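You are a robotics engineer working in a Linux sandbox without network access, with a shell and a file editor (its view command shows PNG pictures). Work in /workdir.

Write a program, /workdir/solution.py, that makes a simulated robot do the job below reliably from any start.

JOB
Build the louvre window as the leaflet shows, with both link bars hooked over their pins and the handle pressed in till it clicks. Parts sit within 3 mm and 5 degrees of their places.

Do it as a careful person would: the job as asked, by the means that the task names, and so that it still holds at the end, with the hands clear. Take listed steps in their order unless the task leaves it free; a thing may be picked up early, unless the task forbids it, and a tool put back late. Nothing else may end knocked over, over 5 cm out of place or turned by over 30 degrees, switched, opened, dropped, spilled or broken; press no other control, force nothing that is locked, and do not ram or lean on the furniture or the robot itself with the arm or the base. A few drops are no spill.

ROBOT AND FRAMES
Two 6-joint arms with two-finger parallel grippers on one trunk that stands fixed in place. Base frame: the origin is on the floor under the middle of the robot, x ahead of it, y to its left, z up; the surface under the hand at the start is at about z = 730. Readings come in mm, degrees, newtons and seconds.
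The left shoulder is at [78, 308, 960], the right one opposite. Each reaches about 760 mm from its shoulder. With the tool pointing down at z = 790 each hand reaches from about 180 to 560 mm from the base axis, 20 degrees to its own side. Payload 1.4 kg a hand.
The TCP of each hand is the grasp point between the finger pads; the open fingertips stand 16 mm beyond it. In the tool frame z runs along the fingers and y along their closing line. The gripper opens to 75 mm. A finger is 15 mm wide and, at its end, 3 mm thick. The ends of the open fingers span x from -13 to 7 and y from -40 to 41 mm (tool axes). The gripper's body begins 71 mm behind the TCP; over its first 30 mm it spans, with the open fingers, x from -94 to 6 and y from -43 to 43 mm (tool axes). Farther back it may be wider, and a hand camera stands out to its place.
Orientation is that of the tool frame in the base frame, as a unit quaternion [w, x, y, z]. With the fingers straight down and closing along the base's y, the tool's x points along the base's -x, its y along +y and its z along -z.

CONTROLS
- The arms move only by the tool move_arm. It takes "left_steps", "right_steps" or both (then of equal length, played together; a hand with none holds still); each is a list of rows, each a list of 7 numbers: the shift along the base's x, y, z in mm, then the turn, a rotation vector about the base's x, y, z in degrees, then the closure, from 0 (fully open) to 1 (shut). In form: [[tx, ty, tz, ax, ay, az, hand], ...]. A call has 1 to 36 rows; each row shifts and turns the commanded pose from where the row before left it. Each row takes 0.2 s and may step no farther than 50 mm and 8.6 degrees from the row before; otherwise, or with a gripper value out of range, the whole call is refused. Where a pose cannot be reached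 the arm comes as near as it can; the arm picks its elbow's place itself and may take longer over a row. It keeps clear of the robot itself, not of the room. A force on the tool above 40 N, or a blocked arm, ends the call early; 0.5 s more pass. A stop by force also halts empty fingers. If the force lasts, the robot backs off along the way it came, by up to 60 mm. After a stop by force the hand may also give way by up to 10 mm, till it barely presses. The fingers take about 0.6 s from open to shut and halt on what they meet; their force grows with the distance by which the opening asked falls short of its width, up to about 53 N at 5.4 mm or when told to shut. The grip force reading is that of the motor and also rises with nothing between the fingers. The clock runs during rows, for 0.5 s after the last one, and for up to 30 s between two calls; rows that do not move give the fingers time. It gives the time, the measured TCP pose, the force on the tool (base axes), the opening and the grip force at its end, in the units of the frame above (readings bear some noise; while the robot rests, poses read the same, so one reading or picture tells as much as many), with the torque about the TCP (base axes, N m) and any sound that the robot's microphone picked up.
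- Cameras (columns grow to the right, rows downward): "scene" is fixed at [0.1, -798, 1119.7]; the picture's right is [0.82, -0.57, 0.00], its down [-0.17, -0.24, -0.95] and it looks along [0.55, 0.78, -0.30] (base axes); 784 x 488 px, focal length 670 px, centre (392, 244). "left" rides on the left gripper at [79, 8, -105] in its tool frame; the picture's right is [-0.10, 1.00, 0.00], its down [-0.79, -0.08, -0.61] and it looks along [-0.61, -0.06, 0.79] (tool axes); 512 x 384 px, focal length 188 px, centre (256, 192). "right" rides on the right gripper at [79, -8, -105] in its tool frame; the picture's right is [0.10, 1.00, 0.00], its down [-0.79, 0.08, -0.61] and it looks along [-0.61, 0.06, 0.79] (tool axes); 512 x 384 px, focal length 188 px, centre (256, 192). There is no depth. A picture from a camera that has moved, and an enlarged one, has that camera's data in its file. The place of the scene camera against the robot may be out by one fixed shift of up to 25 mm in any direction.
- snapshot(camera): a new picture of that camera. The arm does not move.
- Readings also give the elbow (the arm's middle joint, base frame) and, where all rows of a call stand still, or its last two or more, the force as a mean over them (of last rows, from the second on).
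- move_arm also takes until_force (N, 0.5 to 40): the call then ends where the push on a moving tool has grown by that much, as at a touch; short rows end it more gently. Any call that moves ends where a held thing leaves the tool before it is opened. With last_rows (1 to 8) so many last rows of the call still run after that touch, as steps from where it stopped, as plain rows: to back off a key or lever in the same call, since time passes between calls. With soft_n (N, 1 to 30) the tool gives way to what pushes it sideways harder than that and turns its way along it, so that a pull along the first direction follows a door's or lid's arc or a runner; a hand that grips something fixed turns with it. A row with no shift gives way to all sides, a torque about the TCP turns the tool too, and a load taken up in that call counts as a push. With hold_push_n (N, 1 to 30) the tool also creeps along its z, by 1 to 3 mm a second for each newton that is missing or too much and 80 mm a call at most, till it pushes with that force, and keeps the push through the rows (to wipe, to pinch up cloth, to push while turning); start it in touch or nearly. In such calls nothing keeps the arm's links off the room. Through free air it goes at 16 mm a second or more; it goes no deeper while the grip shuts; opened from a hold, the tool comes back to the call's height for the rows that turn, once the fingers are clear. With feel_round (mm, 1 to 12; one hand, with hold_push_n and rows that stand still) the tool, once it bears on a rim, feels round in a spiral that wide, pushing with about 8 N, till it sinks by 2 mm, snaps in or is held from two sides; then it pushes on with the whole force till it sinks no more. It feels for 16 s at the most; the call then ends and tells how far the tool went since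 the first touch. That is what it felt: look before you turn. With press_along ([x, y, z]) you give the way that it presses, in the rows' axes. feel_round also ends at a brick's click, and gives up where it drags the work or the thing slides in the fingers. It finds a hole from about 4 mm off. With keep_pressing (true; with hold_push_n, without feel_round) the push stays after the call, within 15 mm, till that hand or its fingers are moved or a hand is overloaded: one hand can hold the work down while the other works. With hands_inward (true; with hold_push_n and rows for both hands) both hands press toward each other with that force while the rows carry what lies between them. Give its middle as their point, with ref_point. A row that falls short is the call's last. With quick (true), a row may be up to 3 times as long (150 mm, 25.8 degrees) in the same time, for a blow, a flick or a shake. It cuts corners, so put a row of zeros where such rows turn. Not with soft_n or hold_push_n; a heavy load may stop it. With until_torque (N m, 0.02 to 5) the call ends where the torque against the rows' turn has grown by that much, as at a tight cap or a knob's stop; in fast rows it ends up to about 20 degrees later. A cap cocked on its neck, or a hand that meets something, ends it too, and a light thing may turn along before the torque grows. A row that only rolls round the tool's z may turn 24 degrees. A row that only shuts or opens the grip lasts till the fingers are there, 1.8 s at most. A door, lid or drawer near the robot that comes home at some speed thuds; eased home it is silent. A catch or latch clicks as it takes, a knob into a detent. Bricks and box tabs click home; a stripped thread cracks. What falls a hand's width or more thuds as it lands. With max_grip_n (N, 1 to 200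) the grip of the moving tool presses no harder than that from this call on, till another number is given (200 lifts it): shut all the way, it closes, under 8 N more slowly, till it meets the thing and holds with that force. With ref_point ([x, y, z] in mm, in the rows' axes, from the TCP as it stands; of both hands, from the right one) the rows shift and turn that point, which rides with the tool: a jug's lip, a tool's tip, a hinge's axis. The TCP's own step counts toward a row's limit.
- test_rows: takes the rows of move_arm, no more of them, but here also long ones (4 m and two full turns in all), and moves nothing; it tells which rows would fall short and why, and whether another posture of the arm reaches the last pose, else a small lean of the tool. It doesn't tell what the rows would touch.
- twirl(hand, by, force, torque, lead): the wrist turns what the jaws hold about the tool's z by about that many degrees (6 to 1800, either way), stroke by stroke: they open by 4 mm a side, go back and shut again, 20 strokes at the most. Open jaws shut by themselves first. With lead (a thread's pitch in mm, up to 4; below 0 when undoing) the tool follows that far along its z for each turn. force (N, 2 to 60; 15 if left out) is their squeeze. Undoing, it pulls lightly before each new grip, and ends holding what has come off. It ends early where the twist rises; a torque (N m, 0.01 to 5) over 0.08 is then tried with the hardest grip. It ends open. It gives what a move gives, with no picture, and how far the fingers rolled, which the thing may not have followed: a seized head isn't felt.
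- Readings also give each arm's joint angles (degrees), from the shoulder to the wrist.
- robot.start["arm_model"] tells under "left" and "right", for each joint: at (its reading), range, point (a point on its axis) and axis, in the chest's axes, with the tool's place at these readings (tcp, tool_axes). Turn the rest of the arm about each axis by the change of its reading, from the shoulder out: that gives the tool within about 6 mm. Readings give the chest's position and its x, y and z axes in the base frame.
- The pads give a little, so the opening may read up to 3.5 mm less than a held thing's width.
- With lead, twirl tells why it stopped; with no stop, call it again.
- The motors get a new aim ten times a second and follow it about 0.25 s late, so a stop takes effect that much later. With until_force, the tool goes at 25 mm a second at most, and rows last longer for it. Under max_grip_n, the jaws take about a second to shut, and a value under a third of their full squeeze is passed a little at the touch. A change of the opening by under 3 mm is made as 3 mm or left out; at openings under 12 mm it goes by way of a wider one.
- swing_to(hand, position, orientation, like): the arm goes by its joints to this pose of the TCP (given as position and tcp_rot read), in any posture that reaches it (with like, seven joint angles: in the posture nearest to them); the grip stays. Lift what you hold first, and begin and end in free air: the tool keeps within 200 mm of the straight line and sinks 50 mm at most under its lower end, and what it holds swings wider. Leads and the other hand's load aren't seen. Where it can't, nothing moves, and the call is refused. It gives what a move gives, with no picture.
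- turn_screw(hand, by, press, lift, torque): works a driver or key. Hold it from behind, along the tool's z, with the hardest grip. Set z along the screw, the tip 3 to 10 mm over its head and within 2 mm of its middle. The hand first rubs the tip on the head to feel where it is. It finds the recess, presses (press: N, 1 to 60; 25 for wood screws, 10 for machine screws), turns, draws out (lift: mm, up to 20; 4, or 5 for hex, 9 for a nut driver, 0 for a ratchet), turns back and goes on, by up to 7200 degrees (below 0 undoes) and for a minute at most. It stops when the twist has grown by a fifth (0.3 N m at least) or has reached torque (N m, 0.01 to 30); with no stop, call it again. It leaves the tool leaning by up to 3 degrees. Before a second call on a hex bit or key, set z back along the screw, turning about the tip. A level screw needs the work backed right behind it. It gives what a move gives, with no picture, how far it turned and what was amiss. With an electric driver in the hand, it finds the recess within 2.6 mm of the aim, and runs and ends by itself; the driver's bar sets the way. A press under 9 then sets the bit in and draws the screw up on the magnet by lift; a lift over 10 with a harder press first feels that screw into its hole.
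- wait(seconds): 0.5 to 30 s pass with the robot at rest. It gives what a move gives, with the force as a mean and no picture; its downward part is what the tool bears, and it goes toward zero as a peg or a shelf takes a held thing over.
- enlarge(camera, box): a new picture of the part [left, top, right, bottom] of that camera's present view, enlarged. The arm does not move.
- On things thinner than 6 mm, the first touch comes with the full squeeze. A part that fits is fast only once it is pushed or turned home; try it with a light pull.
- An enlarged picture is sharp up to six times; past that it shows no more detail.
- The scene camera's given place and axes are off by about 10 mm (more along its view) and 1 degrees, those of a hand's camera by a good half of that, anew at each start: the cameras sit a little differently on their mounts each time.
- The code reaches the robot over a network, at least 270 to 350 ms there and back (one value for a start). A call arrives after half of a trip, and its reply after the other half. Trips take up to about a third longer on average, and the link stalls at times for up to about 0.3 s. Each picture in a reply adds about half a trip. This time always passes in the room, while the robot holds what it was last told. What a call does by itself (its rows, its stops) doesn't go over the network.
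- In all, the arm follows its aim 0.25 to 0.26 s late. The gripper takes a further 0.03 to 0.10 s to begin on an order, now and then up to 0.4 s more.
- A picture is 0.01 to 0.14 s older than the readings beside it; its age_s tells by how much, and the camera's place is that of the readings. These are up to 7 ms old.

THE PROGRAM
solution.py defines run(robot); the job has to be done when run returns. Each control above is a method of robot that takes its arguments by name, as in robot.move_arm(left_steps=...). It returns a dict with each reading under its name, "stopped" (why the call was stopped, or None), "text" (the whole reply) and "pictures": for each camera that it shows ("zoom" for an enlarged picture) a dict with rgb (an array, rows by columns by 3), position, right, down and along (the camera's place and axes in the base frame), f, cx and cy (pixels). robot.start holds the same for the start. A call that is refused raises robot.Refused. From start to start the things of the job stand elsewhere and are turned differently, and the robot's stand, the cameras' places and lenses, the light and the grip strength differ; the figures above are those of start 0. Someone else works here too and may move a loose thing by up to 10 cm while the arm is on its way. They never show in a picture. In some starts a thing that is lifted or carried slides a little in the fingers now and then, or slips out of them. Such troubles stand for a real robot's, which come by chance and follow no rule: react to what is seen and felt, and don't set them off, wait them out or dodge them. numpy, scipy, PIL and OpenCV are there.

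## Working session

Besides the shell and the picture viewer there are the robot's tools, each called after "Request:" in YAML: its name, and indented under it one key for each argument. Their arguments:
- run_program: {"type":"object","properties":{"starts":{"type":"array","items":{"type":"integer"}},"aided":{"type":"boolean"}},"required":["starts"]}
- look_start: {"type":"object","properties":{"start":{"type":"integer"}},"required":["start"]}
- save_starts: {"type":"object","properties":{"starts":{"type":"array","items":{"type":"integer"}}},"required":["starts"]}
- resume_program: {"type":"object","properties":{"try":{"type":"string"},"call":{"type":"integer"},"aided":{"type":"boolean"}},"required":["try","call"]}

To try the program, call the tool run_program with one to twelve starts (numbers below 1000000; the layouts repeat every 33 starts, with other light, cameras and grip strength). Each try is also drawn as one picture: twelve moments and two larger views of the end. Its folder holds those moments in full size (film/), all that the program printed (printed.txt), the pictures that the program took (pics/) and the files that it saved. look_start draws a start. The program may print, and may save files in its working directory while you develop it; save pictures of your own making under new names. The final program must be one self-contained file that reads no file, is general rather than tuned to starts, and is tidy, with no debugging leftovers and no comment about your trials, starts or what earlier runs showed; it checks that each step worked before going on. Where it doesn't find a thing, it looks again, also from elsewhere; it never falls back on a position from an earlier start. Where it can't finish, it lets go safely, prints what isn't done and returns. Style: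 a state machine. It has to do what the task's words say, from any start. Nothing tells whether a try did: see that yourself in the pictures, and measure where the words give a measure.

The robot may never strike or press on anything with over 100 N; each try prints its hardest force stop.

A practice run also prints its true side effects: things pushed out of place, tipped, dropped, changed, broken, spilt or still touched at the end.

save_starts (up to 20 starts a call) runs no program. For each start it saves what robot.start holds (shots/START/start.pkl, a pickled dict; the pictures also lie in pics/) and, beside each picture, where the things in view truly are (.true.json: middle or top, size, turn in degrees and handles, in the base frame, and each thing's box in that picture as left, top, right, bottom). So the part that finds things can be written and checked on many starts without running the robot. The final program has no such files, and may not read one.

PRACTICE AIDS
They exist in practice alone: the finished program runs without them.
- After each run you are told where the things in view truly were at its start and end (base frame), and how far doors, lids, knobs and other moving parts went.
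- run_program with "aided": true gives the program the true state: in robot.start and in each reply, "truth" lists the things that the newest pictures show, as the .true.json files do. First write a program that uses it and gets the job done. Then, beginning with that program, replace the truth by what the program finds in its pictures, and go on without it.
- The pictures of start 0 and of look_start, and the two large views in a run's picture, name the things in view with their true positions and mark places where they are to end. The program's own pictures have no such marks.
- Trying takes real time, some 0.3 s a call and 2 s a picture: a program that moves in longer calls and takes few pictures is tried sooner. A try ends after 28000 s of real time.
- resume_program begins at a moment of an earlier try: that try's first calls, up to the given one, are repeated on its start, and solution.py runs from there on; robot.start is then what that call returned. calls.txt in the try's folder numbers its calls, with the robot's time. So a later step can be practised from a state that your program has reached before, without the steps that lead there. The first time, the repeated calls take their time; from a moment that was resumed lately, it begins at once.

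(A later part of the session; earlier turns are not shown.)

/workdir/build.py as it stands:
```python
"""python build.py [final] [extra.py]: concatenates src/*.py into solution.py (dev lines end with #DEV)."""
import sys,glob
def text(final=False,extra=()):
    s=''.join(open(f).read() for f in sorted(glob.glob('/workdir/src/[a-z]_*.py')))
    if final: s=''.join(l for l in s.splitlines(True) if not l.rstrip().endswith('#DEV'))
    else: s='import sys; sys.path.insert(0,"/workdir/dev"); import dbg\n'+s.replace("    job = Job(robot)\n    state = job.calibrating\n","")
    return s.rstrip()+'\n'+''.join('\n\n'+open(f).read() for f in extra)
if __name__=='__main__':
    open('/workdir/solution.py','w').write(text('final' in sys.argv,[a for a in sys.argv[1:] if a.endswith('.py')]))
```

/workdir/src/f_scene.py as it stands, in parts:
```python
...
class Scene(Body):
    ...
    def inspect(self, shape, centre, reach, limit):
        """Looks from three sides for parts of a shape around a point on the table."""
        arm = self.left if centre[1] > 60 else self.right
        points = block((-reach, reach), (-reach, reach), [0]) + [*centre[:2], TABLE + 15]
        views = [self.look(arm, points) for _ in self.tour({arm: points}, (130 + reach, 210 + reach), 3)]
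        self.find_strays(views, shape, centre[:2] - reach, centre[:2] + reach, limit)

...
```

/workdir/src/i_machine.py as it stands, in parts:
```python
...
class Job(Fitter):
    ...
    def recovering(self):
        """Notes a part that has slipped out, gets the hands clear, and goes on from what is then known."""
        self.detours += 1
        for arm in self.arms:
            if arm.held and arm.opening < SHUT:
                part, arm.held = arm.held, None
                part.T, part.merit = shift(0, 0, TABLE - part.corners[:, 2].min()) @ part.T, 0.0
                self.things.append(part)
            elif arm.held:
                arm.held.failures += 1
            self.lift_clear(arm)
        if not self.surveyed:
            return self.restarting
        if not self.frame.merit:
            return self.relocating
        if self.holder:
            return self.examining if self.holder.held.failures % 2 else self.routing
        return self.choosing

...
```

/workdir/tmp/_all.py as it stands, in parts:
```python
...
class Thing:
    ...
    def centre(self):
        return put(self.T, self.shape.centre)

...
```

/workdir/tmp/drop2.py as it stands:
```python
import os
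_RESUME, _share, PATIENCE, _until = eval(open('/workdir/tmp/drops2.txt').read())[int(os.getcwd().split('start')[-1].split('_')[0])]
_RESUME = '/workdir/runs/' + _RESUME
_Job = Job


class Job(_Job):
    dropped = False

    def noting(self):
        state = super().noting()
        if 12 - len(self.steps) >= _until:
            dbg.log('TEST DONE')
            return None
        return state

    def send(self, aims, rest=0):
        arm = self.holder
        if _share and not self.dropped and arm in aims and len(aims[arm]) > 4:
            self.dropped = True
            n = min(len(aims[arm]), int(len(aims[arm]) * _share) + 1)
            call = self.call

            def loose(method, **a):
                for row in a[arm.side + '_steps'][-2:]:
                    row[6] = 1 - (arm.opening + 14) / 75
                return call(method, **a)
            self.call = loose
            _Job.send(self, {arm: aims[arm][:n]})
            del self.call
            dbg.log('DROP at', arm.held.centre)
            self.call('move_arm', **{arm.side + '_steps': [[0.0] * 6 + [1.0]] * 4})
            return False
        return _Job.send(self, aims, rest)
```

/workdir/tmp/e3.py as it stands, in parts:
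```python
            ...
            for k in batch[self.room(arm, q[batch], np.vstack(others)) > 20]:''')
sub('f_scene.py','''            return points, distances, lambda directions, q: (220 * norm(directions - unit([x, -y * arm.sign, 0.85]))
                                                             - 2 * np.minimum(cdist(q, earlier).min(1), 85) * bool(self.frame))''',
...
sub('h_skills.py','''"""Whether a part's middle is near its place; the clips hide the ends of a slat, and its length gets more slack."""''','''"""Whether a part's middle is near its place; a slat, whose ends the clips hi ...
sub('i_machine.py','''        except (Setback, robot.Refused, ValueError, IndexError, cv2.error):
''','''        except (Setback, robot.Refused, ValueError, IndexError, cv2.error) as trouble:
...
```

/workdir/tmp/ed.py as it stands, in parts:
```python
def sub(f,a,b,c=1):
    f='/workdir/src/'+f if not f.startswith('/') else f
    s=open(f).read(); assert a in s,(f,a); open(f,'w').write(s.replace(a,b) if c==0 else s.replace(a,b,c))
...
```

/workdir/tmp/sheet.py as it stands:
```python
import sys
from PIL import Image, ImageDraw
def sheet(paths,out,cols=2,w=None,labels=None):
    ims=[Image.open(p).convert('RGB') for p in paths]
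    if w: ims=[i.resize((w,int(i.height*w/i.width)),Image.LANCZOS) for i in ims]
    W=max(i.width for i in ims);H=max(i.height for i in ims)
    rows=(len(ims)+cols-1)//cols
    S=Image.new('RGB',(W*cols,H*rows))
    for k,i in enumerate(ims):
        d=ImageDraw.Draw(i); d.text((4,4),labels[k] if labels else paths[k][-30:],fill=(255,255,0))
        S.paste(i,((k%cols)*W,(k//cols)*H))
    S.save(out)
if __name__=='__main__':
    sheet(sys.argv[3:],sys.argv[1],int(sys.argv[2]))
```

```bash
cd /workdir; grep -v " move " runs/040_start109/out.txt | cut -c1-220 | head -70; sed 's/.*->//' tmp/o6.txt
```

```text
[   3] resumed ['/workdir/runs/031_start109/st/365_lining_up.pkl'] lining_up 365
[   3] STATE lining_up call 365 step 8
[  10] DROP at [414.3 -18.8 913.6]
While lining up: the part has slipped out
[  12] SETBACK the part has slipped out
[  12] STATE recovering call 367 step 8
[  12] STATE choosing call 367 step 8
[  24] picks [('left', array([414., -20., 787.]), 220, 280), ('right', array([414., -20., 787.]), 213, 280)]
[  24] STATE searching call 367 step 8
[  53] standing green [(array([359.2,  58. , 735.7,   0. ,  -0. ,   9.9]), 0.28)]
[  55] stray [359.2  59.6 785.8] 0.28 0.23 187 [-0.  0.  1.]
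[  55] FIT 1 strays
[  63] FIT 2 strays
[  63] STATE choosing call 373 step 8
[  64] picks []
[  64] STATE searching call 373 step 8
[  97] standing green []
[  97] FIT 3 strays
[ 107] FIT 4 strays
[ 107] STATE choosing call 379 step 8
[ 107] picks []
[ 107] STATE searching call 379 step 8
[ 134] standing green [(array([382.3,  12.8, 733.6,  -0. ,   0. , -10.4]), 0.25)]
[ 136] stray [382.6  13.  782.9] 0.25 0.14 187 [-0.  0.  1.]
[ 136] FIT 5 strays
[ 149] stray [390.7  27.2 797.8] 0.46 0.74 907 [-0.3  0.6 -0.8]
[ 149] FIT 6 strays
[ 149] STATE choosing call 385 step 8
[ 154] picks [('left', array([391.,  27., 798.]), 269, 0), ('right', array([391.,  27., 798.]), 214, 0)]
[ 154] STATE picking call 385 step 8
[ 181] FIT 7 part [84.] 0.84 293 [ 0.2  1.4  0.6  0.6 -0.1  0.2] | err [-2.1  1.6  2.4]
[ 197] closed right short -0.4 width 4.8 5 [ 4.   1.1  5.5  0.5 -1.1 -0.2]
[ 203] STATE routing call 392 step 8
[ 203] routing right 41.26328421596546
[ 203] STATE lining_up call 392 step 8
[ 214] FIT 8 frame right 0.75 1166 [ 1.7 -2.2 -0.7 -0.4  0.4 -0.1] 
[ 221] FIT 9 frame left 0.74 1341 [ 1.5 -2.2 -0.6  0.3 -0.2  0.2] 
[ 226] FIT 10 part [84.] 0.84 789 [ 6.9 -1.6 -0.7 -0.4 -2.9  0.4] | in frame [  5.8 -91.8 165.3] true [  6.9 -91.9 164. ] tilt 2 yaw 1.0
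[ 228] FIT 11 gauge 0.84 789 [ 6.5 -2.1 -0.8 -0.3 -2.9  0.4] | in frame [  5.5 -92.4 165.2] true [  6.9 -91.9 164. ] tilt 2 yaw 1.0
[ 247] FIT 12 frame right 0.78 1190 [ 0.1  0.5  0.1 -0.1 -0.  -0.1] 
[ 254] FIT 13 frame left 0.74 1336 [-0.   1.6  1.3  0.5 -0.2  0.3] 
[ 258] FIT 14 part [85.] 0.85 801 [ 0.   0.1 -0.5 -0.   0.1 -0.1] | in frame [  0.8 -87.7 149.3] true [  2.2 -87.5 149. ] tilt 0 yaw 0.0
[ 261] FIT 15 gauge 0.83 797 [-0.1  0.1 -0.5 -0.1  0.1 -0.1] | in frame [  0.7 -87.7 149.2] true [  2.2 -87.5 149. ] tilt 0 yaw 0.0
[ 261] change [-0.   0.6 -0.4 -0.  -0.1 -0.5] now [ 0.7  0.7 90.3  0.7 -0.5 90.2]
[ 261] STATE inserting call 404 step 8
[ 283] peck 0 0 [-0.5 -0.1 74.5 -0.5 -0.4 74.7] [-0.9  0.5 -2. ]
[ 295] pressed 7 0 [-0.1 -1.2  2.2 -0.1 -0.8  3.6] [-0.8 -0.3 -3. ]
[ 297]    HEARD 413 stopped in row 1 (right hand): the force on the tool passed its limit at 40 N (the readings are from after the stop); the commanded pose is now the measured one
[ 297] CUT stopped in row 1 (right hand): the force on the tool passed its limit at 40 N (the readings are from after the stop); the commanded pose is now the measured one []
[ 298] STATE checking call 414 step 8
[ 301] FIT 16 frame right 0.76 1181 [ 1.7 -0.4  0.5  0.1  0.2 -0.2] 
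[ 307] FIT 17 frame left 0.72 892 [-1.3  0.3  2.7  0.8 -0.2  0.4] 
[ 310] FIT 18 part [93.] 0.93 622 [ 0.4 -0.3  0.   0.   0.   0. ] | in frame [  0.4 -88.3  59. ] true [  1.2 -87.7  59. ] tilt 0 yaw 1.0
[ 313] FIT 19 gauge 0.93 621 [ 0.4 -0.1  0.   0.   0.1 -0.1] | in frame [  0.4 -88.1  59. ] true [  1.2 -87.7  59. ] tilt 0 yaw 1.0
[ 313] seated a slat 0.93 [ 0.4 -0.1  0. ]
[ 313] STATE noting call 418 step 8
[ 313] TEST DONE
Not done: a link bar
Not done: a link bar
Not done: the handle
 [(([413., 254., 786.]), ([-0.,  0.,  1.]), 1.0), (([413., 199., 784.]), ([0., 0., 1.]), 1.0), (([441., 131., 767.]), ([-0.,  1.,  0.]), 0.79)] 13.9
 [(([463., 193., 785.]), ([-0.,  0.,  1.]), 1.0), (([463., 248., 785.]), ([-0.,  0.,  1.]), 1.0), (([421.,  25., 760.]), ([-0.19,  0.97, -0.18]), 0.87)] 15.2
 [(([415., 242., 785.]), ([0., 0., 1.]), 1.0), (([415., 352., 786.]), ([0., 0., 1.]), 1.0), (([287.,  65., 758.]), ([-0.23,  0.97, -0.03]), 0.85)] 19.0
 [(([414., 198., 786.]), ([0., 0., 1.]), 1.0), (([412., 254., 783.]), ([-0.,  0.,  1.]), 1.0), (([446., 131., 769.]), ([0.  , 1.  , 0.01]), 0.82)] 13.1
 [(([548., -34., 788.]), ([-0.16,  0.88,  0.45]), 0.45), (([413., 252., 786.]), ([-0.,  0.,  1.]), 0.95), (([447., 131., 767.]), ([0.01, 1.  , 0.  ]), 0.89), (([436., 197., 786.]), ([-0.,  0.,  1.]), 0.63)] 30.2
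 [(([461., 248., 786.]), ([-0.,  0.,  1.]), 1.0), (([461., 193., 786.]), ([-0.,  0.,  1.]), 1.0), (([497., 277., 804.]), ([ 0.01, -0.6 ,  0.8 ]), 0.84)] 19.4
 [(([499., 302., 766.]), ([-0.,  1., -0.]), 0.87), (([462., 193., 785.]), ([-0.,  0.,  1.]), 0.7), (([514., 294., 745.]), ([0.02, 0.95, 0.32]), 0.69)] 23.1
 [(([414., 243., 786.]), ([0., 0., 1.]), 1.0), (([414., 353., 786.]), ([0., 0., 1.]), 1.0), (([289.,  62., 758.]), ([-0.23,  0.97, -0.  ]), 0.82)] 12.3
 [(([414., 353., 785.]), ([-0.  ,  0.01,  1.  ]), 0.83), (([414., 241., 786.]), ([ 0., -0.,  1.]), 0.92), (([288.,  61., 758.]), ([0.23, 0.97, 0.01]), 0.82)] 17.9
```

```bash
cd /workdir && sed -n '/STATE inserting/,/STATE checking/p' runs/040_start109/out.txt | cut -c1-220; grep -A14 "^== 41[23] " runs/040_start109/replies.txt | grep -E "==|right_(contact|width|grasp|position)|stopped"; ls runs/040_start109/pics | grep png | head -12; python tmp/sheet.py tmp/s1.png 3 $(ls runs/040_start109/pics/*zoom.png | head -6) runs/040_start109/fit/006_?.jpg; python -c "
import cv2; i=cv2.imread('/workdir/tmp/s1.png'); cv2.imwrite('/workdir/tmp/s1.png',cv2.resize(i,None,fx=1400/i.shape[1],fy=1400/i.shape[1],interpolation=cv2.INTER_AREA))"
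```

```text
[ 261] STATE inserting call 404 step 8
[ 269]    move right 6 to [ 431.7 -100.5  927.9] err [0.7 0.2 1.4] dq [ 0.   0.1 -0.5  0.3  0.1 -0.1] F [ 0.8  0.8 -2.1] w 4.8 
[ 272]    move right 6 to [ 431.7 -100.5  927.9] err [-0.7 -0.6 -2.6] dq [-0.1 -0.2  0.9 -0.7 -0.1  0.1] F [ 3.3  1.9 -1.1] w 4.8 
[ 275]    move right 6 to [ 431.7 -100.5  927.9] err [1.1 0.5 0.5] dq [-0.1  0.2 -0.4  0.1 -0.2 -0.1] F [-0.6  0.2 -2.1] w 4.8 
[ 279]    move right 6 to [ 431.7 -100.5  927.9] err [0.7 0.5 0.7] dq [ 0.   0.2 -0.4  0.2  0.1  0.1] F [ 0.4  0.3 -1.4] w 4.8 
[ 283]    move right 6 to [ 431.7 -100.4  910.9] err [-0.6 -0.2  0.7] dq [ 0.  -0.2  0.1  0.1  0.1  0.1] F [-0.9  0.5 -2. ] w 4.8 
[ 283] peck 0 0 [-0.5 -0.1 74.5 -0.5 -0.4 74.7] [-0.9  0.5 -2. ]
[ 288]    move right 10 to [ 432.  -100.   836.9] err [-0.9 -0.9  3.8] dq [-0.  -0.5 -0.   0.6  0.1  0. ] F [-0.1 -0.2  0. ] w 4.8 
[ 292]    move right 5 to [ 431.  -106.   820.9] err [ 0.6  4.4 18.8] dq [ 0.1 -2.3 -0.7  1.7 -1.1 -0.1] F [-1.8  0.4  6.9] w 4.8 
[ 295] pressed 7 0 [-0.1 -1.2  2.2 -0.1 -0.8  3.6] [-0.8 -0.3 -3. ]
[ 297]    HEARD 413 stopped in row 1 (right hand): the force on the tool passed its limit at 40 N (the readings are from after the stop); the commanded pose is now the measured one
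[ 297] CUT stopped in row 1 (right hand): the force on the tool passed its limit at 40 N (the readings are from after the stop); the commanded pose is now the measured one []
[ 298]    move right 3 to [419.1 -99.1 876.4] err [ 1.4 -3.3 -1.1] dq [-0.5 -0.2  0.6 -0.7 -0.  -0.3] F [-0.7 -0.4 -0.8] w 14.6 
[ 298] STATE checking call 414 step 8
== 412 move_arm ['stopped', 'text', 'time', "right joints allow a turn about the tool's z of", 'chest position', 'chest axes', 'truth', 'pictures']
right_position: [432.5, -106.6, 835.2]
right_contact_force: [-0.8, -0.3, -3.0]
right_width: 4.8
== 413 move_arm ['stopped', 'text', 'time', "right joints allow a turn about the tool's z of", 'chest position', 'chest axes', 'stops so far', 'stopped in row 1 (right hand)', 'truth', 'pictures']
right_position: [431.6, -106.5, 838.2]
right_contact_force: [-4.5, -1.3, -0.4]
right_width: 14.6
413_zoom.png
415_zoom.png
417_zoom.png
420_zoom.png
422_zoom.png
424_zoom.png
426_zoom.png
428_zoom.png
430_zoom.png
433_zoom.png
440_right.png
441_zoom.png
```

View /workdir/tmp/s1.png

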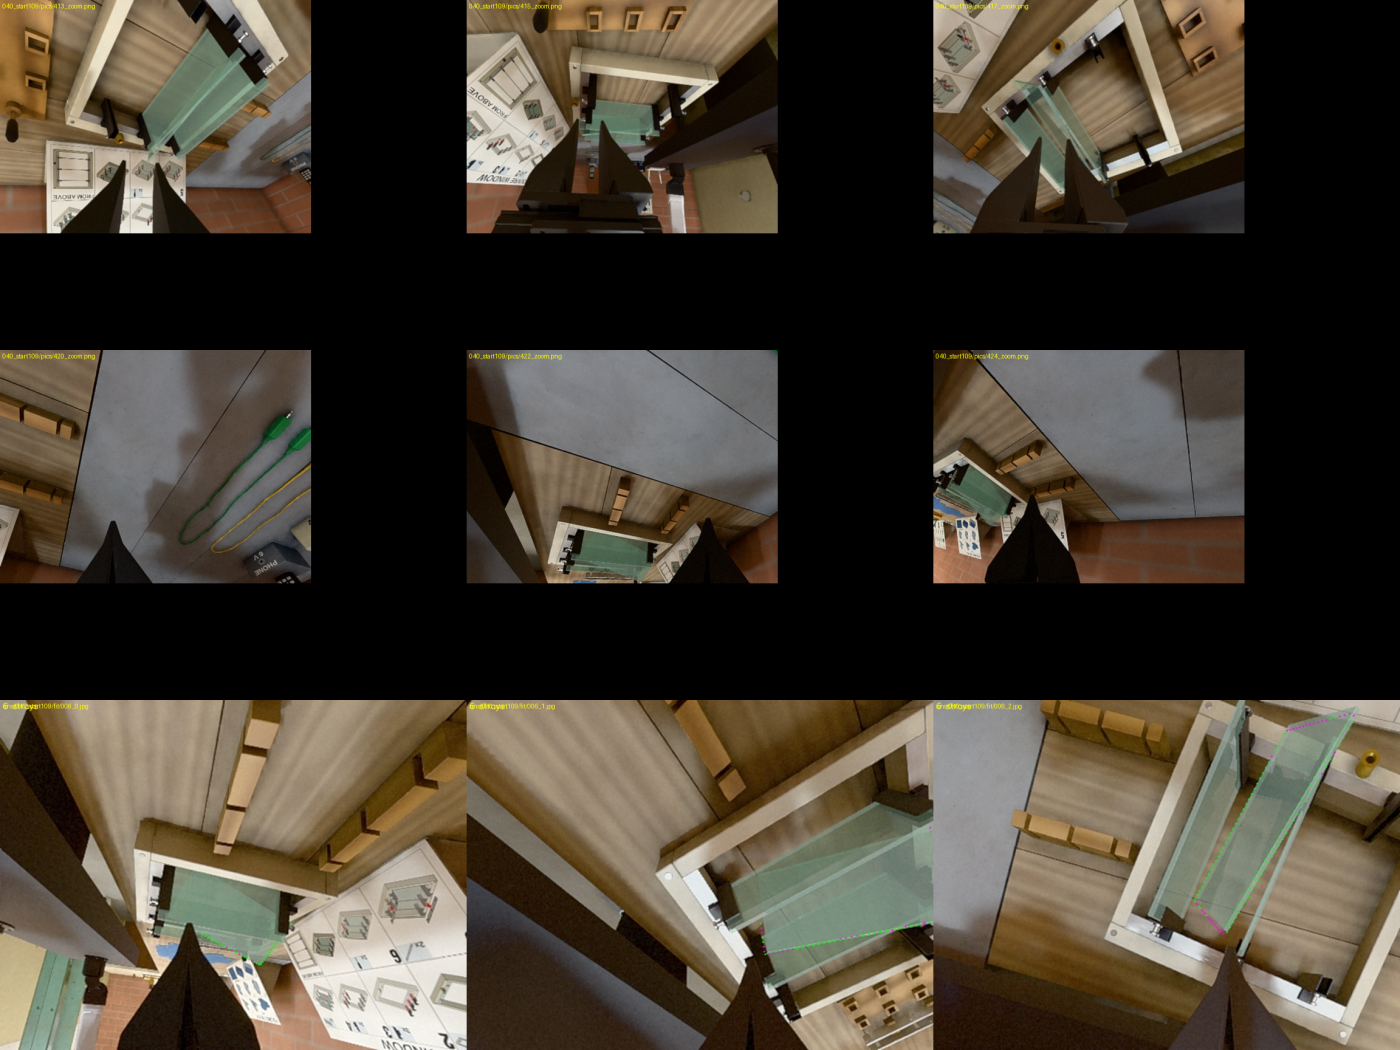

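```bash
cd /workdir && python - <<'E'
import sys; sys.path.insert(0,'tmp')
from ed import *
sub('f_scene.py','''        arm = self.left if centre[1] > 60 else self.right''','''        arm = self.left if centre[1] > self.random.uniform(-30, 120) else self.right''')
sub('i_machine.py','''                self.things.append(part)
            elif arm.held:''','''                self.things.append(part)
                self.spots = [(part.centre, part.shape.radius + reach) for reach in (60, 150)]
            elif arm.held:''')
E
sed -i "s/0.76,10,9/0.85,10,9/" tmp/drops2.txt; python build.py tmp/drop2.py
```

```text
(no output)
```

Request:
resume_program:
  try: "031_start109"
  call: 365
  aided: true

```text
start 109: the program ran to its end; ended at 919 s after 38 calls; force stops 0; side effects: none; picture: runs/041_start109/film.png
truly, at the start (base frame, mm): louvre frame middle [360.0, -4.0, 761.0], turned -8.0 degrees; glass slat middle [412.0, 300.0, 786.0], turned 0.0 degrees; glass slat middle [412.0, 245.0, 786.0], turned 0.0 degrees; glass slat middle [412.0, 190.0, 786.0], turned 0.0 degrees; slat clip middle [269.0, -411.0, 738.0], turned 2.0 degrees; slat clip middle [477.0, -453.0, 738.0], turned 89.0 degrees; slat clip middle [555.0, -269.0, 738.0], turned 10.0 degrees; slat clip middle [620.0, -356.0, 738.0], turned 11.0 degrees; slat clip middle [259.0, -280.0, 738.0], turned 66.0 degrees; slat clip middle [457.0, -189.0, 778.0], turned 92.0 degrees; link bar middle [412.0, -347.0, 748.0], turned -90.0 degrees; link bar middle [412.0, -387.0, 748.0], turned -90.0 degrees; louvre handle middle [504.0, -257.0, 776.0], turned 90.0 degrees; blue mailer left inner wall middle [307.0, -545.0, 731.0], turned to 0.0 degrees (shut 90.0, open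 0.0); blue mailer left front ear middle [224.0, -613.0, 731.0], turned to -0.0 degrees (shut 90.0, open 0.0); blue mailer left wall top middle [307.0, -576.0, 731.0], turned to 0.0 degrees (shut 90.0, open 0.0)
truly, at the end (base frame, mm): louvre frame middle [360.0, -4.0, 761.0], turned -7.0 degrees; glass slat middle [349.0, -92.0, 789.0], turned -7.0 degrees; glass slat middle [372.0, 83.0, 789.0], turned -8.0 degrees; glass slat middle [360.0, -4.0, 789.0], turned -8.0 degrees; slat clip middle [266.0, 97.0, 780.0], turned 173.0 degrees; slat clip middle [255.0, 10.0, 780.0], turned 173.0 degrees; slat clip middle [477.0, 69.0, 780.0], turned -7.0 degrees; slat clip middle [243.0, -78.0, 780.0], turned 171.0 degrees; slat clip middle [466.0, -18.0, 780.0], turned -7.0 degrees; slat clip middle [455.0, -105.0, 780.0], turned -8.0 degrees; link bar middle [412.0, -347.0, 748.0], turned -90.0 degrees; link bar middle [412.0, -387.0, 748.0], turned -90.0 degrees; louvre handle middle [504.0, -257.0, 776.0], turned 90.0 degrees; louvre leaflet middle [671.0, 13.0, 863.0], turned -88.0 degrees
truly, parts that move: blue mailer left inner wall turns from 90 (shut) to 0 (open) degrees: 0 at the start, 0 to 0 on the way, 0 at the end; blue mailer left front ear turns from 90 (shut) to 0 (open) degrees: -0 at the start, -0 to -0 on the way, -0 at the end; blue mailer left wall top turns from 90 (shut) to 0 (open) degrees: 0 at the start, 0 to 0 on the way, 0 at the end; blue mailer left outer wall turns from 90 (shut) to 0 (open) degrees: -0 at the start, -0 to -0 on the way, -0 at the end
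```

```bash
cd /workdir; grep -v " move " runs/041_start109/out.txt | grep -v "frame \(left\|right\)" | cut -c1-200 | head -70
```

```text
[   2] resumed ['/workdir/runs/031_start109/st/365_lining_up.pkl'] lining_up 365
[   2] STATE lining_up call 365 step 8
[   9] DROP at [371.5 -82.1 907.3]
While lining up: the part has slipped out
[  11] SETBACK the part has slipped out
[  11] STATE recovering call 367 step 8
[  11] STATE choosing call 367 step 8
[  22] picks [('left', array([371., -83., 783.]), 25, 280), ('right', array([371., -83., 783.]), 17, 280)]
[  22] STATE searching call 367 step 8
[  50] standing green [(array([380.9,  67.2, 734.2,  -0. ,  -0. ,  -3.2]), 0.2)]
[  52] stray [381.   66.4 785.2] 0.20 0.31 226 [-0. -0.  1.]
[  52] FIT 1 strays
[  62] stray [398.3 -53.3 789.7] 0.96 0.86 1696 [-0.3  0.8  0.6]
[  62] FIT 2 strays
[  62] STATE choosing call 373 step 8
[  67] picks [('right', array([398., -53., 790.]), 286, 0)]
[  67] STATE picking call 373 step 8
[  86] FIT 3 part [84.] 0.84 250 [ 1.   0.9  2.2 -0.   0.1  0. ] | err [2.2 2.6 0.9]
[  95] closed right short -2.2 width 4.8 5 [  5.4 -20.7  19.3  -5.6  -1.7  -0.3]
[ 100] STATE routing call 380 step 8
[ 100] routing right 41.7220786617784
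[ 100] STATE lining_up call 380 step 8
[ 125] FIT 6 part [83.] 0.83 770 [ 7.8 -1.6  3.1  0.4  4.3  0.2] | in frame [  9.2 -90.9 170.7] true [  9.2 -91.6 170. ] tilt 175 yaw 0.0
[ 127] FIT 7 gauge 0.85 786 [ 7.8 -1.9  3.1  0.6  4.5  0. ] | in frame [  9.3 -91.1 170.7] true [  9.2 -91.6 170. ] tilt 175 yaw 0.0
[ 151] FIT 10 part [88.] 0.88 819 [-0.4 -0.2 -0.8 -0.2 -0.3  0.2] | in frame [  0.2 -87.9 148.6] true [ -0.3 -87.7 148. ] tilt 180 yaw 0.0
[ 152] FIT 11 gauge 0.88 821 [-0.3  0.  -0.6 -0.2 -0.3  0.1] | in frame [  0.2 -87.7 148.7] true [ -0.3 -87.7 148. ] tilt 180 yaw 0.0
[ 152] change [ 0.5  0.1 -0.6  0.5  0.3  0. ] now [ 0.2  0.2 89.7  0.2  0.6 89.7]
[ 152] STATE inserting call 391 step 8
[ 158] peck 0 0 [ 0.1 -0.1 75.3  0.1  0.  75.7] [ 0.7  0.3 -1.7]
[ 172] pressed 7 0 [ 0.5 -1.7  4.7  0.5 -1.   6.8] [ 1.2  0.8 -0.1]
[ 179] pressed 12 0 [ 0.6 -2.2  1.9  0.5 -1.3  5.8] [ 1.5  1.1 -0.7]
[ 184] STATE checking call 399 step 8
[ 195] FIT 14 part [89.] 0.89 566 [ 0.5 -0.3  0.  -0.   0.2 -0. ] | in frame [  0.6 -88.2  59. ] true [ -0.2 -88.7  59. ] tilt 180 yaw 0.0
[ 198] FIT 15 gauge 0.89 564 [ 0.4 -0.2 -0.1  0.   0.1 -0.1] | in frame [  0.4 -88.2  58.9] true [ -0.2 -88.7  59. ] tilt 180 yaw 0.0
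[ 198] seated a slat 0.89 [ 0.4 -0.2 -0.1]
[ 198] STATE noting call 403 step 8
[ 198] TEST DONE
Not done: a link bar
Not done: a link bar
Not done: the handle
```

```bash
cd /workdir && sed -i "s/0.85,10,9/0.3,10,9/" tmp/drops2.txt
```

```text
(no output)
```

Request:
resume_program:
  try: "031_start109"
  call: 365
  aided: true

```text
start 109: the program ran to its end; ended at 910 s after 36 calls; force stops 0; side effects: none; picture: runs/042_start109/film.png
truly, at the start (base frame, mm): louvre frame middle [360.0, -4.0, 761.0], turned -8.0 degrees; glass slat middle [412.0, 300.0, 786.0], turned 0.0 degrees; glass slat middle [412.0, 245.0, 786.0], turned 0.0 degrees; glass slat middle [412.0, 190.0, 786.0], turned 0.0 degrees; slat clip middle [269.0, -411.0, 738.0], turned 2.0 degrees; slat clip middle [477.0, -453.0, 738.0], turned 89.0 degrees; slat clip middle [555.0, -269.0, 738.0], turned 10.0 degrees; slat clip middle [620.0, -356.0, 738.0], turned 11.0 degrees; slat clip middle [259.0, -280.0, 738.0], turned 66.0 degrees; slat clip middle [457.0, -189.0, 778.0], turned 92.0 degrees; link bar middle [412.0, -347.0, 748.0], turned -90.0 degrees; link bar middle [412.0, -387.0, 748.0], turned -90.0 degrees; louvre handle middle [504.0, -257.0, 776.0], turned 90.0 degrees; blue mailer left inner wall middle [307.0, -545.0, 731.0], turned to 0.0 degrees (shut 90.0, open 0.0); blue mailer left front ear middle [224.0, -613.0, 731.0], turned to -0.0 degrees (shut 90.0, open 0.0); blue mailer left wall top middle [307.0, -576.0, 731.0], turned to 0.0 degrees (shut 90.0, open 0.0)
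truly, at the end (base frame, mm): louvre frame middle [360.0, -5.0, 761.0], turned -7.0 degrees; glass slat middle [349.0, -92.0, 789.0], turned -8.0 degrees; glass slat middle [372.0, 82.0, 789.0], turned -8.0 degrees; glass slat middle [361.0, -5.0, 789.0], turned -8.0 degrees; slat clip middle [266.0, 96.0, 780.0], turned 173.0 degrees; slat clip middle [255.0, 9.0, 780.0], turned 173.0 degrees; slat clip middle [477.0, 68.0, 780.0], turned -7.0 degrees; slat clip middle [243.0, -78.0, 780.0], turned 173.0 degrees; slat clip middle [466.0, -19.0, 780.0], turned -6.0 degrees; slat clip middle [455.0, -106.0, 780.0], turned -7.0 degrees; link bar middle [412.0, -347.0, 748.0], turned -90.0 degrees; link bar middle [412.0, -387.0, 748.0], turned -90.0 degrees; louvre handle middle [504.0, -257.0, 776.0], turned 90.0 degrees; blue mailer left inner wall middle [307.0, -545.0, 731.0], turned to 0.0 degrees (shut 90.0, open 0.0); blue mailer left wall top middle [307.0, -576.0, 731.0], turned to 0.0 degrees (shut 90.0, open 0.0); blue mailer left outer wall middle [307.0, -606.0, 731.0], turned to -0.0 degrees (shut 90.0, open 0.0)
truly, parts that move: blue mailer left inner wall turns from 90 (shut) to 0 (open) degrees: 0 at the start, 0 to 0 on the way, 0 at the end; blue mailer left front ear turns from 90 (shut) to 0 (open) degrees: -0 at the start, -0 to -0 on the way, -0 at the end; blue mailer left wall top turns from 90 (shut) to 0 (open) degrees: 0 at the start, 0 to 0 on the way, 0 at the end; blue mailer left outer wall turns from 90 (shut) to 0 (open) degrees: -0 at the start, -0 to -0 on the way, -0 at the end
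```

```bash
cd /workdir; grep -v " move " runs/042_start109/out.txt | grep -v "frame \(left\|right\)" | cut -c1-200 | head -70
```

```text
[   3] resumed ['/workdir/runs/031_start109/st/365_lining_up.pkl'] lining_up 365
[   3] STATE lining_up call 365 step 8
[   6] DROP at [462.9 191.7 895.2]
While lining up: the part has slipped out
[   8] SETBACK the part has slipped out
[   8] STATE recovering call 367 step 8
[   8] STATE choosing call 367 step 8
[  15] picks [('left', array([464., 192., 786.]), 24, 280), ('right', array([464., 192., 786.]), 130, 280)]
[  15] STATE searching call 367 step 8
[  37] standing green [(array([386.8,  92.4, 734.1,  -0. ,   0. , -11.8]), 0.34)]
[  38] stray [387.6  93.  784.4] 0.34 0.16 267 [0. 0. 1.]
[  38] FIT 1 strays
[  49] stray [439.3 214.6 768.6] 1.12 0.93 1648 [0. 1. 0.]
[  49] stray [388.4  55.4 779.4] 0.39 0.26 199 [0.2 0.7 0.7]
[  49] FIT 2 strays
[  49] STATE choosing call 373 step 8
[  54] picks [('left', array([439., 215., 769.]), 208, 0)]
[  54] STATE picking call 373 step 8
[  74] FIT 3 part [94.] 0.94 359 [ 0.1 -1.9 -1.   0.1  0.1 -0.3] | err [0.3 0.7 1.6]
[  80] closed left short 0.7 width 8.6 5 [ 7.6 -8.7 21.1 -6.6 -4.3 -0.9]
[  84] STATE routing call 379 step 8
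[  84] routing left 15.987239346084735
[  84] STATE lining_up call 379 step 8
[ 104] match [499]
[ 114] FIT 7 part [79.] 0.79 843 [ 10.7  -1.1 -13.2  -0.1  -2.    0.2] | in frame [  9.7 -88.4 145.7] true [  9.9 -88.5 146. ] tilt 179 yaw -1.0
[ 116] FIT 8 gauge 0.81 870 [ 11.   -1.1 -12.8  -0.1  -2.    0.1] | in frame [ 10.  -88.4 146. ] true [  9.9 -88.5 146. ] tilt 179 yaw -1.0
[ 143] FIT 11 part [74.] 0.74 811 [-0.1  0.1  0.2 -0.1  0.1  0.1] | in frame [ -0.9 -88.8 149.3] true [ -1.2 -88.8 149. ] tilt 180 yaw 0.0
[ 146] FIT 12 gauge 0.80 871 [ 0.2  0.2  0.7 -0.1  0.2  0.1] | in frame [ -0.7 -88.7 149.7] true [ -1.2 -88.8 149. ] tilt 180 yaw 0.0
[ 146] change [-0.5 -0.4 -0.4 -0.5  0.1 -0.5] now [-0.6 -1.2 90.5 -0.6 -0.5 90.9]
[ 146] STATE inserting call 390 step 8
[ 156] peck 0 0 [ 0.   0.8 74.   0.   0.7 74. ] [ 1.2 -3.1 -0.7]
[ 169] pressed 7 0 [-0.8  1.2  0.2 -0.8  0.4 -0.7] [-2.2  2.8 -3.2]
[ 174] STATE checking call 397 step 8
[ 185] FIT 15 part [79.] 0.79 824 [ 0.1  0.3  0.2  0.4 -0.1 -0.2] | in frame [  0.  -87.6  59.2] true [ -0.3 -87.7  59. ] tilt 180 yaw -1.0
[ 187] FIT 16 gauge 0.84 910 [-0.   0.2  0.2  0.2 -0.  -0.2] | in frame [ -0.  -87.9  59.2] true [ -0.3 -87.7  59. ] tilt 180 yaw -1.0
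[ 188] seated a slat 0.84 [-0.   0.1  0.2]
[ 188] STATE noting call 401 step 8
[ 188] TEST DONE
Not done: a link bar
Not done: a link bar
Not done: the handle
```

```bash
cd /workdir; cp -r src src_042; cat tmp/droptest.py tmp/droptests.txt; for s in 1030 1031; do echo == $s; grep -v " move " runs/034_start$s/out.txt | sed -n '/DROP/,$p' | grep -E "DROP|SETBACK|picks|closed|stray |part \[|drags|TEST" | cut -c1-190 | head -24; done
```

```text
import os
_TESTS = eval(open('/workdir/tmp/droptests.txt').read())
_index, _when, _share = _TESTS[int(os.getcwd().split('start')[-1].split('_')[0])]
PATIENCE = 10
_Job = Job


class Job(_Job):
    dropped, target, now, spares = False, None, '', ()

    def surveying(self):
        state = super().surveying()
        self.steps = [STEPS[_index]]
        return state

    def missing(self, shape):
        return {BAR: 2, SLAT: 3, HANDLE: 1, CLIP: 6}[shape]

    def choose(self, step, parts):
        parts = [p for p in parts if all(norm((p.centre - c) * [0.15 if p.shape is not CLIP else 1, 1, 1]) > 10 for c in self.spares)]
        return super().choose(step, parts)

    def routing(self):
        if not self.dropped:
            self.spares = [part.centre for part in self.loose(self.step.kind.shape)]
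        return super().routing()

    def passing(self):
        self.now = 'passing'
        return super().passing()

    def lining_up(self):
        self.now = 'lining'
        return super().lining_up()

    def inserting(self):
        if self.step.kind in (SLATS, BARS):
            dbg.log('TEST DONE')
            return None
        return super().inserting()

    def send(self, aims, rest=0):
        arm = self.holder
        if not self.dropped and arm in aims and len(aims[arm]) > 4 and self.now and _when in ('any', self.now):
            self.dropped = True
            n = max(1, int(len(aims[arm]) * _share))
            _Job.send(self, {arm: aims[arm][:n]})
            dbg.log('DROP at', arm.held.centre)
            rows = [[0.0] * 6 + [max(0, 1 - (arm.opening + 24) / 75)]] * 5 + [[0.0] * 6 + [1.0]] * 4
            self.call('move_arm', **{arm.side + '_steps': rows})
            return False
        return _Job.send(self, aims, rest)
{1030:(9,'any',0.3),1031:(9,'any',0.6),1032:(10,'any',0.45),1035:(0,'lining',0.5),1037:(1,'lining',0.9),1040:(2,'lining',0.7),1041:(3,'any',0.6),1042:(4,'any',0.9),1044:(0,'any',0.45),1045:(1,'any',0.75),1047:(2,'lining',0.3),1052:(11,'any',0.6)}
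== 1030
[ 449] DROP at [ 546.6 -211.9  892.1]
[ 455] SETBACK the part has slipped out
[ 480] stray [ 463.7 -340.6  750.4] 0.42 0.66 944 [-0.  0.  1.]
[ 488] stray [549.2  -3.  748.5] 0.73 0.85 506 [ 0.1  0.2 -1. ]
[ 488] stray [524.9  31.4 766. ] 0.63 0.45 603 [-0.2  0.   1. ]
[ 488] picks []
[ 489] drags []
[ 523] stray [ 466.7 -343.4  744.5] 0.21 0.72 411 [0. 0. 1.]
[ 523] stray [ 463.7 -338.9  747.8] 0.15 0.41 652 [-0. -0.  1.]
[ 523] picks []
[ 524] drags []
[ 586] stray [215.9  19.3 753.8] 0.76 0.36 285 [ 0.2  0.7 -0.7]
[ 586] stray [254.1  18.  772.1] 0.64 0.34 160 [ 0.4  0.6 -0.7]
[ 586] stray [369.4 -47.9 747.3] 0.62 0.51 238 [ 0.   0.9 -0.4]
[ 588] picks []
[ 592] drags []
[ 628] stray [ 427.  -341.   748.4] 0.74 0.51 714 [-0. -0.  1.]
[ 641] stray [ 765.7 -483.4  765.7] 0.57 0.28 347 [-0.3  0.9  0.1]
[ 642] picks [('right', array([ 427., -341.,  748.]), 113, 75)]
[ 657] FIT 10 part [59.] 0.59 156 [ 0.   0.1  1.4 -0.1  0.   0.1] | err [-35.   -3.9   1.8]
[ 664] closed right short -0.9 width 3.5 4 [ 1.9  0.8 -0.3  0.4 -0.1  0.2]
[ 691] FIT 13 part [56.] 0.56 441 [-4.1  1.4 -1.6 -0.3 -0.4  1.4] | in frame [-115.7   -8.7  116.9] true [-115.7   33.2  116. ] tilt 1 yaw 1.0
[ 705] FIT 17 part [53.] 0.53 426 [-5.6  0.6 -2.  -0.3  0.2  0.9] | in frame [-114.7  -10.1  116.6] true [-115.7   33.2  116. ] tilt 1 yaw 1.0
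[ 735] FIT 21 part [53.] 0.53 424 [ 0.   0.4 -0.2 -0.1 -0.4  0.3] | in frame [-116.6   -2.2  103.2] true [-114.9   41.4  102. ] tilt 1 yaw -1.0
== 1031
[ 501] DROP at [ 538.9 -187.1  923.4]
[ 506] SETBACK the part has slipped out
[ 529] stray [ 414.8 -394.1  745.3] 0.35 0.91 401 [ 0. -0.  1.]
[ 529] picks []
[ 529] drags []
[ 564] stray [ 413.6 -396.6  748.9] 0.72 0.76 1390 [ 0. -0.  1.]
[ 587] stray [ 470.1 -295.1  789.3] 0.61 0.34 289 [-0.4  0.8  0.4]
[ 587] stray [ 426.8 -359.   738.3] 0.58 0.46 503 [-0.   0.5  0.9]
[ 587] picks []
[ 587] drags []
[ 635] stray [245.3 -51.4 762. ] 0.68 0.44 309 [ 0.  -0.1 -1. ]
[ 635] stray [265.8 -57.1 753.2] 0.59 0.30 196 [-0.1  0.3 -1. ]
[ 635] stray [ 456.9 -209.8  760. ] 0.53 0.28 218 [-0.1  0.3 -1. ]
[ 635] picks []
[ 635] drags []
[ 673] stray [ 415.  -395.   749.2] 0.96 0.83 1001 [ 0. -0.  1.]
[ 673] picks []
[ 673] drags []
[ 707] stray [559.  -42.6 753.1] 0.80 0.43 393 [-0.1 -0.2  1. ]
[ 707] stray [581.5  21.  751.7] 0.77 0.61 863 [ 0.1 -0.2  1. ]
[ 707] stray [535.3 -45.7 749.1] 0.71 0.53 114 [-0.  0.  1.]
[ 709] picks [('left', array([581.,  21., 752.]), 24, 34), ('right', array([581.,  21., 752.]), 43, 34)]
[ 731] FIT 11 part [90.] 0.90 372 [ 1.9 -0.6  0.  -0.   0.7 -0.9] | err [ 81.4 217.3 -25.3]
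[ 739] closed left short 1.7 width 0.0 4 [-2.4 -0.4 -0.8  0.1  0.4  0.2]
```

```bash
cd /workdir && echo "{1030:(9,'any',0.3),1031:(9,'any',0.6),1032:(10,'any',0.45),1035:(9,'lining',0.6)}" > tmp/droptests.txt && python build.py tmp/droptest.py
```

```text
(no output)
```

Request:
run_program:
  starts: [1030,1031,1032,1035]
  aided: true

```text
start 1030: the program ran to its end; ended at 297 s after 108 calls; force stops 0; side effects: lv bar0 is still touched; picture: runs/043_start1030/film.png
truly, at the start (base frame, mm): louvre frame middle [393.0, 46.0, 761.0], turned -98.0 degrees; glass slat middle [462.0, 350.0, 786.0], turned 0.0 degrees; glass slat middle [462.0, 295.0, 786.0], turned 0.0 degrees; glass slat middle [462.0, 240.0, 786.0], turned 0.0 degrees; slat clip middle [283.0, -157.0, 738.0], turned -109.0 degrees; slat clip middle [550.0, -467.0, 738.0], turned 154.0 degrees; slat clip middle [293.0, -329.0, 738.0], turned -8.0 degrees; slat clip middle [422.0, -378.0, 738.0], turned 134.0 degrees; slat clip middle [430.0, -418.0, 738.0], turned -46.0 degrees; slat clip middle [262.0, -274.0, 738.0], turned -23.0 degrees; link bar middle [462.0, -297.0, 748.0], turned -90.0 degrees; link bar middle [462.0, -337.0, 748.0], turned -90.0 degrees; louvre handle middle [554.0, -207.0, 776.0], turned 90.0 degrees; green plug middle [280.0, 679.0, 738.0], turned 0.0 degrees; blue mailer left inner wall middle [357.0, -495.0, 731.0], turned to 0.0 degrees (shut 90.0, open 0.0); blue mailer left wall top middle [357.0, -526.0, 731.0], turned to 0.0 degrees (shut 90.0, open 0.0)
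truly, at the end (base frame, mm): louvre frame middle [393.0, 46.0, 761.0], turned -98.0 degrees; glass slat middle [462.0, 350.0, 786.0], turned 0.0 degrees; glass slat middle [462.0, 295.0, 786.0], turned 0.0 degrees; glass slat middle [462.0, 240.0, 786.0], turned 0.0 degrees; slat clip middle [283.0, -157.0, 738.0], turned -109.0 degrees; slat clip middle [550.0, -467.0, 738.0], turned 154.0 degrees; slat clip middle [293.0, -329.0, 738.0], turned -8.0 degrees; slat clip middle [422.0, -378.0, 738.0], turned 134.0 degrees; slat clip middle [430.0, -418.0, 738.0], turned -46.0 degrees; slat clip middle [262.0, -274.0, 738.0], turned -23.0 degrees; link bar middle [409.0, 160.0, 832.0], turned -99.0 degrees; link bar middle [462.0, -337.0, 748.0], turned -90.0 degrees; louvre handle middle [551.0, -208.0, 776.0], turned 90.0 degrees; louvre leaflet middle [713.0, 73.0, 863.0], turned -95.0 degrees
truly, parts that move: blue mailer left inner wall turns from 90 (shut) to 0 (open) degrees: 0 at the start, 0 to 0 on the way, 0 at the end; blue mailer left wall top turns from 90 (shut) to 0 (open) degrees: 0 at the start, 0 to 0 on the way, 0 at the end; blue mailer left back ear turns from 90 (shut) to 0 (open) degrees: 0 at the start, 0 to 0 on the way, 0 at the end; blue mailer left outer wall turns from 90 (shut) to 0 (open) degrees: -0 at the start, -0 to -0 on the way, -0 at the end; blue mailer left lid wing turns from 90 (shut) to 0 (open) degrees: 0 at the start, 0 to 0 on the way, 0 at the end

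start 1031: the program ran to its end; ended at 248 s after 94 calls; force stops 0; side effects: lv bar0 is still touched; picture: runs/043_start1031/film.png
truly, at the start (base frame, mm): louvre frame middle [398.0, -60.0, 761.0], turned -88.0 degrees; glass slat middle [412.0, 250.0, 786.0], turned 0.0 degrees; glass slat middle [412.0, 195.0, 786.0], turned 0.0 degrees; glass slat middle [412.0, 140.0, 786.0], turned 0.0 degrees; slat clip middle [517.0, -376.0, 741.0], turned 76.0 degrees; slat clip middle [350.0, -511.0, 738.0], turned 82.0 degrees; slat clip middle [495.0, -482.0, 738.0], turned 60.0 degrees; slat clip middle [432.0, -488.0, 738.0], turned -170.0 degrees; slat clip middle [501.0, -245.0, 740.0], turned 91.0 degrees; slat clip middle [238.0, -383.0, 738.0], turned -147.0 degrees; link bar middle [412.0, -397.0, 748.0], turned -90.0 degrees; link bar middle [412.0, -437.0, 748.0], turned -90.0 degrees; louvre handle middle [504.0, -307.0, 776.0], turned 90.0 degrees; blue mailer left inner wall middle [307.0, -595.0, 731.0], turned to 0.0 degrees (shut 90.0, open 0.0); blue mailer left wall top middle [307.0, -626.0, 731.0], turned to 0.0 degrees (shut 90.0, open 0.0); blue mailer left outer wall middle [307.0, -656.0, 731.0], turned to -0.0 degrees (shut 90.0, open 0.0)
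truly, at the end (base frame, mm): louvre frame middle [398.0, -60.0, 761.0], turned -88.0 degrees; glass slat middle [412.0, 250.0, 786.0], turned 0.0 degrees; glass slat middle [412.0, 195.0, 786.0], turned 0.0 degrees; glass slat middle [412.0, 140.0, 786.0], turned 0.0 degrees; slat clip middle [517.0, -376.0, 741.0], turned 76.0 degrees; slat clip middle [350.0, -511.0, 738.0], turned 82.0 degrees; slat clip middle [495.0, -482.0, 738.0], turned 60.0 degrees; slat clip middle [432.0, -488.0, 738.0], turned -170.0 degrees; slat clip middle [501.0, -245.0, 740.0], turned 91.0 degrees; slat clip middle [238.0, -383.0, 738.0], turned -147.0 degrees; link bar middle [393.0, 54.0, 831.0], turned -88.0 degrees; link bar middle [412.0, -437.0, 748.0], turned -90.0 degrees; louvre handle middle [504.0, -307.0, 776.0], turned 90.0 degrees; louvre leaflet middle [678.0, -23.0, 863.0], turned -90.0 degrees
truly, parts that move: blue mailer left inner wall turns from 90 (shut) to 0 (open) degrees: 0 at the start, 0 to 0 on the way, 0 at the end; blue mailer left wall top turns from 90 (shut) to 0 (open) degrees: 0 at the start, 0 to 0 on the way, 0 at the end; blue mailer left outer wall turns from 90 (shut) to 0 (open) degrees: -0 at the start, -0 to -0 on the way, -0 at the end; blue mailer left lid wing turns from 90 (shut) to 0 (open) degrees: 0 at the start, 0 to 0 on the way, 0 at the end

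start 1032: the program ran to its end; ended at 429 s after 142 calls; force stops 0; side effects: lv bar0 is still touched; picture: runs/043_start1032/film.png
truly, at the start (base frame, mm): louvre frame middle [372.0, 47.0, 761.0], turned -86.0 degrees; glass slat middle [412.0, 350.0, 786.0], turned 0.0 degrees; glass slat middle [412.0, 295.0, 786.0], turned 0.0 degrees; glass slat middle [412.0, 240.0, 786.0], turned 0.0 degrees; slat clip middle [352.0, -217.0, 744.0], turned 1.0 degrees; slat clip middle [277.0, -182.0, 738.0], turned 15.0 degrees; slat clip middle [511.0, -244.0, 781.0], turned -9.0 degrees; slat clip middle [527.0, -437.0, 738.0], turned 166.0 degrees; slat clip middle [611.0, -256.0, 738.0], turned -87.0 degrees; slat clip middle [473.0, -182.0, 744.0], turned 170.0 degrees; link bar middle [412.0, -297.0, 748.0], turned -90.0 degrees; link bar middle [412.0, -337.0, 748.0], turned -90.0 degrees; louvre handle middle [504.0, -207.0, 776.0], turned 90.0 degrees; blue mailer left inner wall middle [307.0, -495.0, 731.0], turned to 0.0 degrees (shut 90.0, open 0.0); blue mailer left wall top middle [307.0, -526.0, 731.0], turned to 0.0 degrees (shut 90.0, open 0.0); blue mailer left front ear middle [224.0, -563.0, 731.0], turned to -0.0 degrees (shut 90.0, open 0.0)
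truly, at the end (base frame, mm): louvre frame middle [372.0, 47.0, 761.0], turned -86.0 degrees; glass slat middle [412.0, 350.0, 786.0], turned 0.0 degrees; glass slat middle [412.0, 295.0, 786.0], turned 0.0 degrees; glass slat middle [412.0, 240.0, 786.0], turned 0.0 degrees; slat clip middle [352.0, -217.0, 744.0], turned 1.0 degrees; slat clip middle [277.0, -182.0, 738.0], turned 15.0 degrees; slat clip middle [508.0, -223.0, 781.0], turned 10.0 degrees; slat clip middle [527.0, -437.0, 738.0], turned 166.0 degrees; slat clip middle [620.0, -246.0, 738.0], turned -90.0 degrees; slat clip middle [473.0, -182.0, 744.0], turned 170.0 degrees; link bar middle [379.0, -67.0, 829.0], turned -86.0 degrees; link bar middle [412.0, -337.0, 748.0], turned -90.0 degrees; louvre handle middle [504.0, -204.0, 776.0], turned 91.0 degrees; louvre leaflet middle [663.0, 10.0, 863.0], turned -93.0 degrees; blue mailer left inner wall middle [307.0, -495.0, 731.0], turned to 0.0 degrees (shut 90.0, open 0.0); blue mailer left wall top middle [307.0, -526.0, 731.0], turned to 0.0 degrees (shut 90.0, open 0.0)
truly, parts that move: blue mailer left inner wall turns from 90 (shut) to 0 (open) degrees: 0 at the start, 0 to 0 on the way, 0 at the end; blue mailer left wall top turns from 90 (shut) to 0 (open) degrees: 0 at the start, 0 to 0 on the way, 0 at the end; blue mailer left front ear turns from 90 (shut) to 0 (open) degrees: -0 at the start, -0 to -0 on the way, -0 at the end; blue mailer left outer wall turns from 90 (shut) to 0 (open) degrees: -0 at the start, -0 to -0 on the way, -0 at the end; blue mailer left back ear turns from 90 (shut) to 0 (open) degrees: 0 at the start, 0 to 0 on the way, 0 at the end; blue mailer left lid wing turns from 90 (shut) to 0 (open) degrees: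 0 at the start, 0 to 0 on the way, 0 at the end

start 1035: the program ran to its end; ended at 200 s after 79 calls; force stops 0; side effects: lv bar0 is still touched; picture: runs/043_start1035/film.png
truly, at the start (base frame, mm): louvre frame middle [415.0, 84.0, 761.0], turned -91.0 degrees; glass slat middle [462.0, 400.0, 786.0], turned 0.0 degrees; glass slat middle [462.0, 345.0, 786.0], turned 0.0 degrees; glass slat middle [462.0, 290.0, 786.0], turned 0.0 degrees; slat clip middle [415.0, -77.0, 770.0], turned -3.0 degrees; slat clip middle [377.0, -358.0, 738.0], turned 24.0 degrees; slat clip middle [505.0, -379.0, 738.0], turned 41.0 degrees; slat clip middle [277.0, -228.0, 738.0], turned 106.0 degrees; slat clip middle [315.0, -135.0, 740.0], turned 143.0 degrees; slat clip middle [675.0, -245.0, 738.0], turned 125.0 degrees; link bar middle [462.0, -247.0, 748.0], turned -90.0 degrees; link bar middle [462.0, -287.0, 748.0], turned -90.0 degrees; louvre handle middle [554.0, -157.0, 776.0], turned 90.0 degrees; blue mailer left front ear middle [275.0, -513.0, 731.0], turned to -0.0 degrees (shut 90.0, open 0.0); blue mailer left wall top middle [357.0, -475.0, 731.0], turned to 0.0 degrees (shut 90.0, open 0.0); blue mailer left outer wall middle [357.0, -506.0, 731.0], turned to -0.0 degrees (shut 90.0, open 0.0)
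truly, at the end (base frame, mm): louvre frame middle [415.0, 84.0, 761.0], turned -91.0 degrees; glass slat middle [462.0, 400.0, 786.0], turned 0.0 degrees; glass slat middle [462.0, 345.0, 786.0], turned 0.0 degrees; glass slat middle [462.0, 290.0, 786.0], turned 0.0 degrees; slat clip middle [388.0, -93.0, 768.0], turned 96.0 degrees; slat clip middle [377.0, -358.0, 738.0], turned 24.0 degrees; slat clip middle [505.0, -379.0, 738.0], turned 41.0 degrees; slat clip middle [277.0, -228.0, 738.0], turned 106.0 degrees; slat clip middle [315.0, -135.0, 740.0], turned 143.0 degrees; slat clip middle [675.0, -245.0, 738.0], turned 125.0 degrees; link bar middle [416.0, 198.0, 833.0], turned -91.0 degrees; link bar middle [462.0, -287.0, 748.0], turned -90.0 degrees; louvre handle middle [554.0, -157.0, 776.0], turned 90.0 degrees; louvre leaflet middle [707.0, 39.0, 863.0], turned -88.0 degrees
truly, parts that move: blue mailer left front ear turns from 90 (shut) to 0 (open) degrees: -0 at the start, -0 to -0 on the way, -0 at the end; blue mailer left wall top turns from 90 (shut) to 0 (open) degrees: 0 at the start, 0 to 0 on the way, 0 at the end; blue mailer left outer wall turns from 90 (shut) to 0 (open) degrees: -0 at the start, -0 to -0 on the way, -0 at the end; blue mailer left inner wall turns from 90 (shut) to 0 (open) degrees: 0 at the start, 0 to 0 on the way, 0 at the end; blue mailer left back ear turns from 90 (shut) to 0 (open) degrees: 0 at the start, 0 to 0 on the way, 0 at the end; blue mailer left lid wing turns from 90 (shut) to 0 (open) degrees: 0 at the start, 0 to 0 on the way, 0 at the end; blue mailer lid turns from 90 (shut) to 0 (open) degrees: -0 at the start, -0 to -0 on the way, -0 at the end
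```

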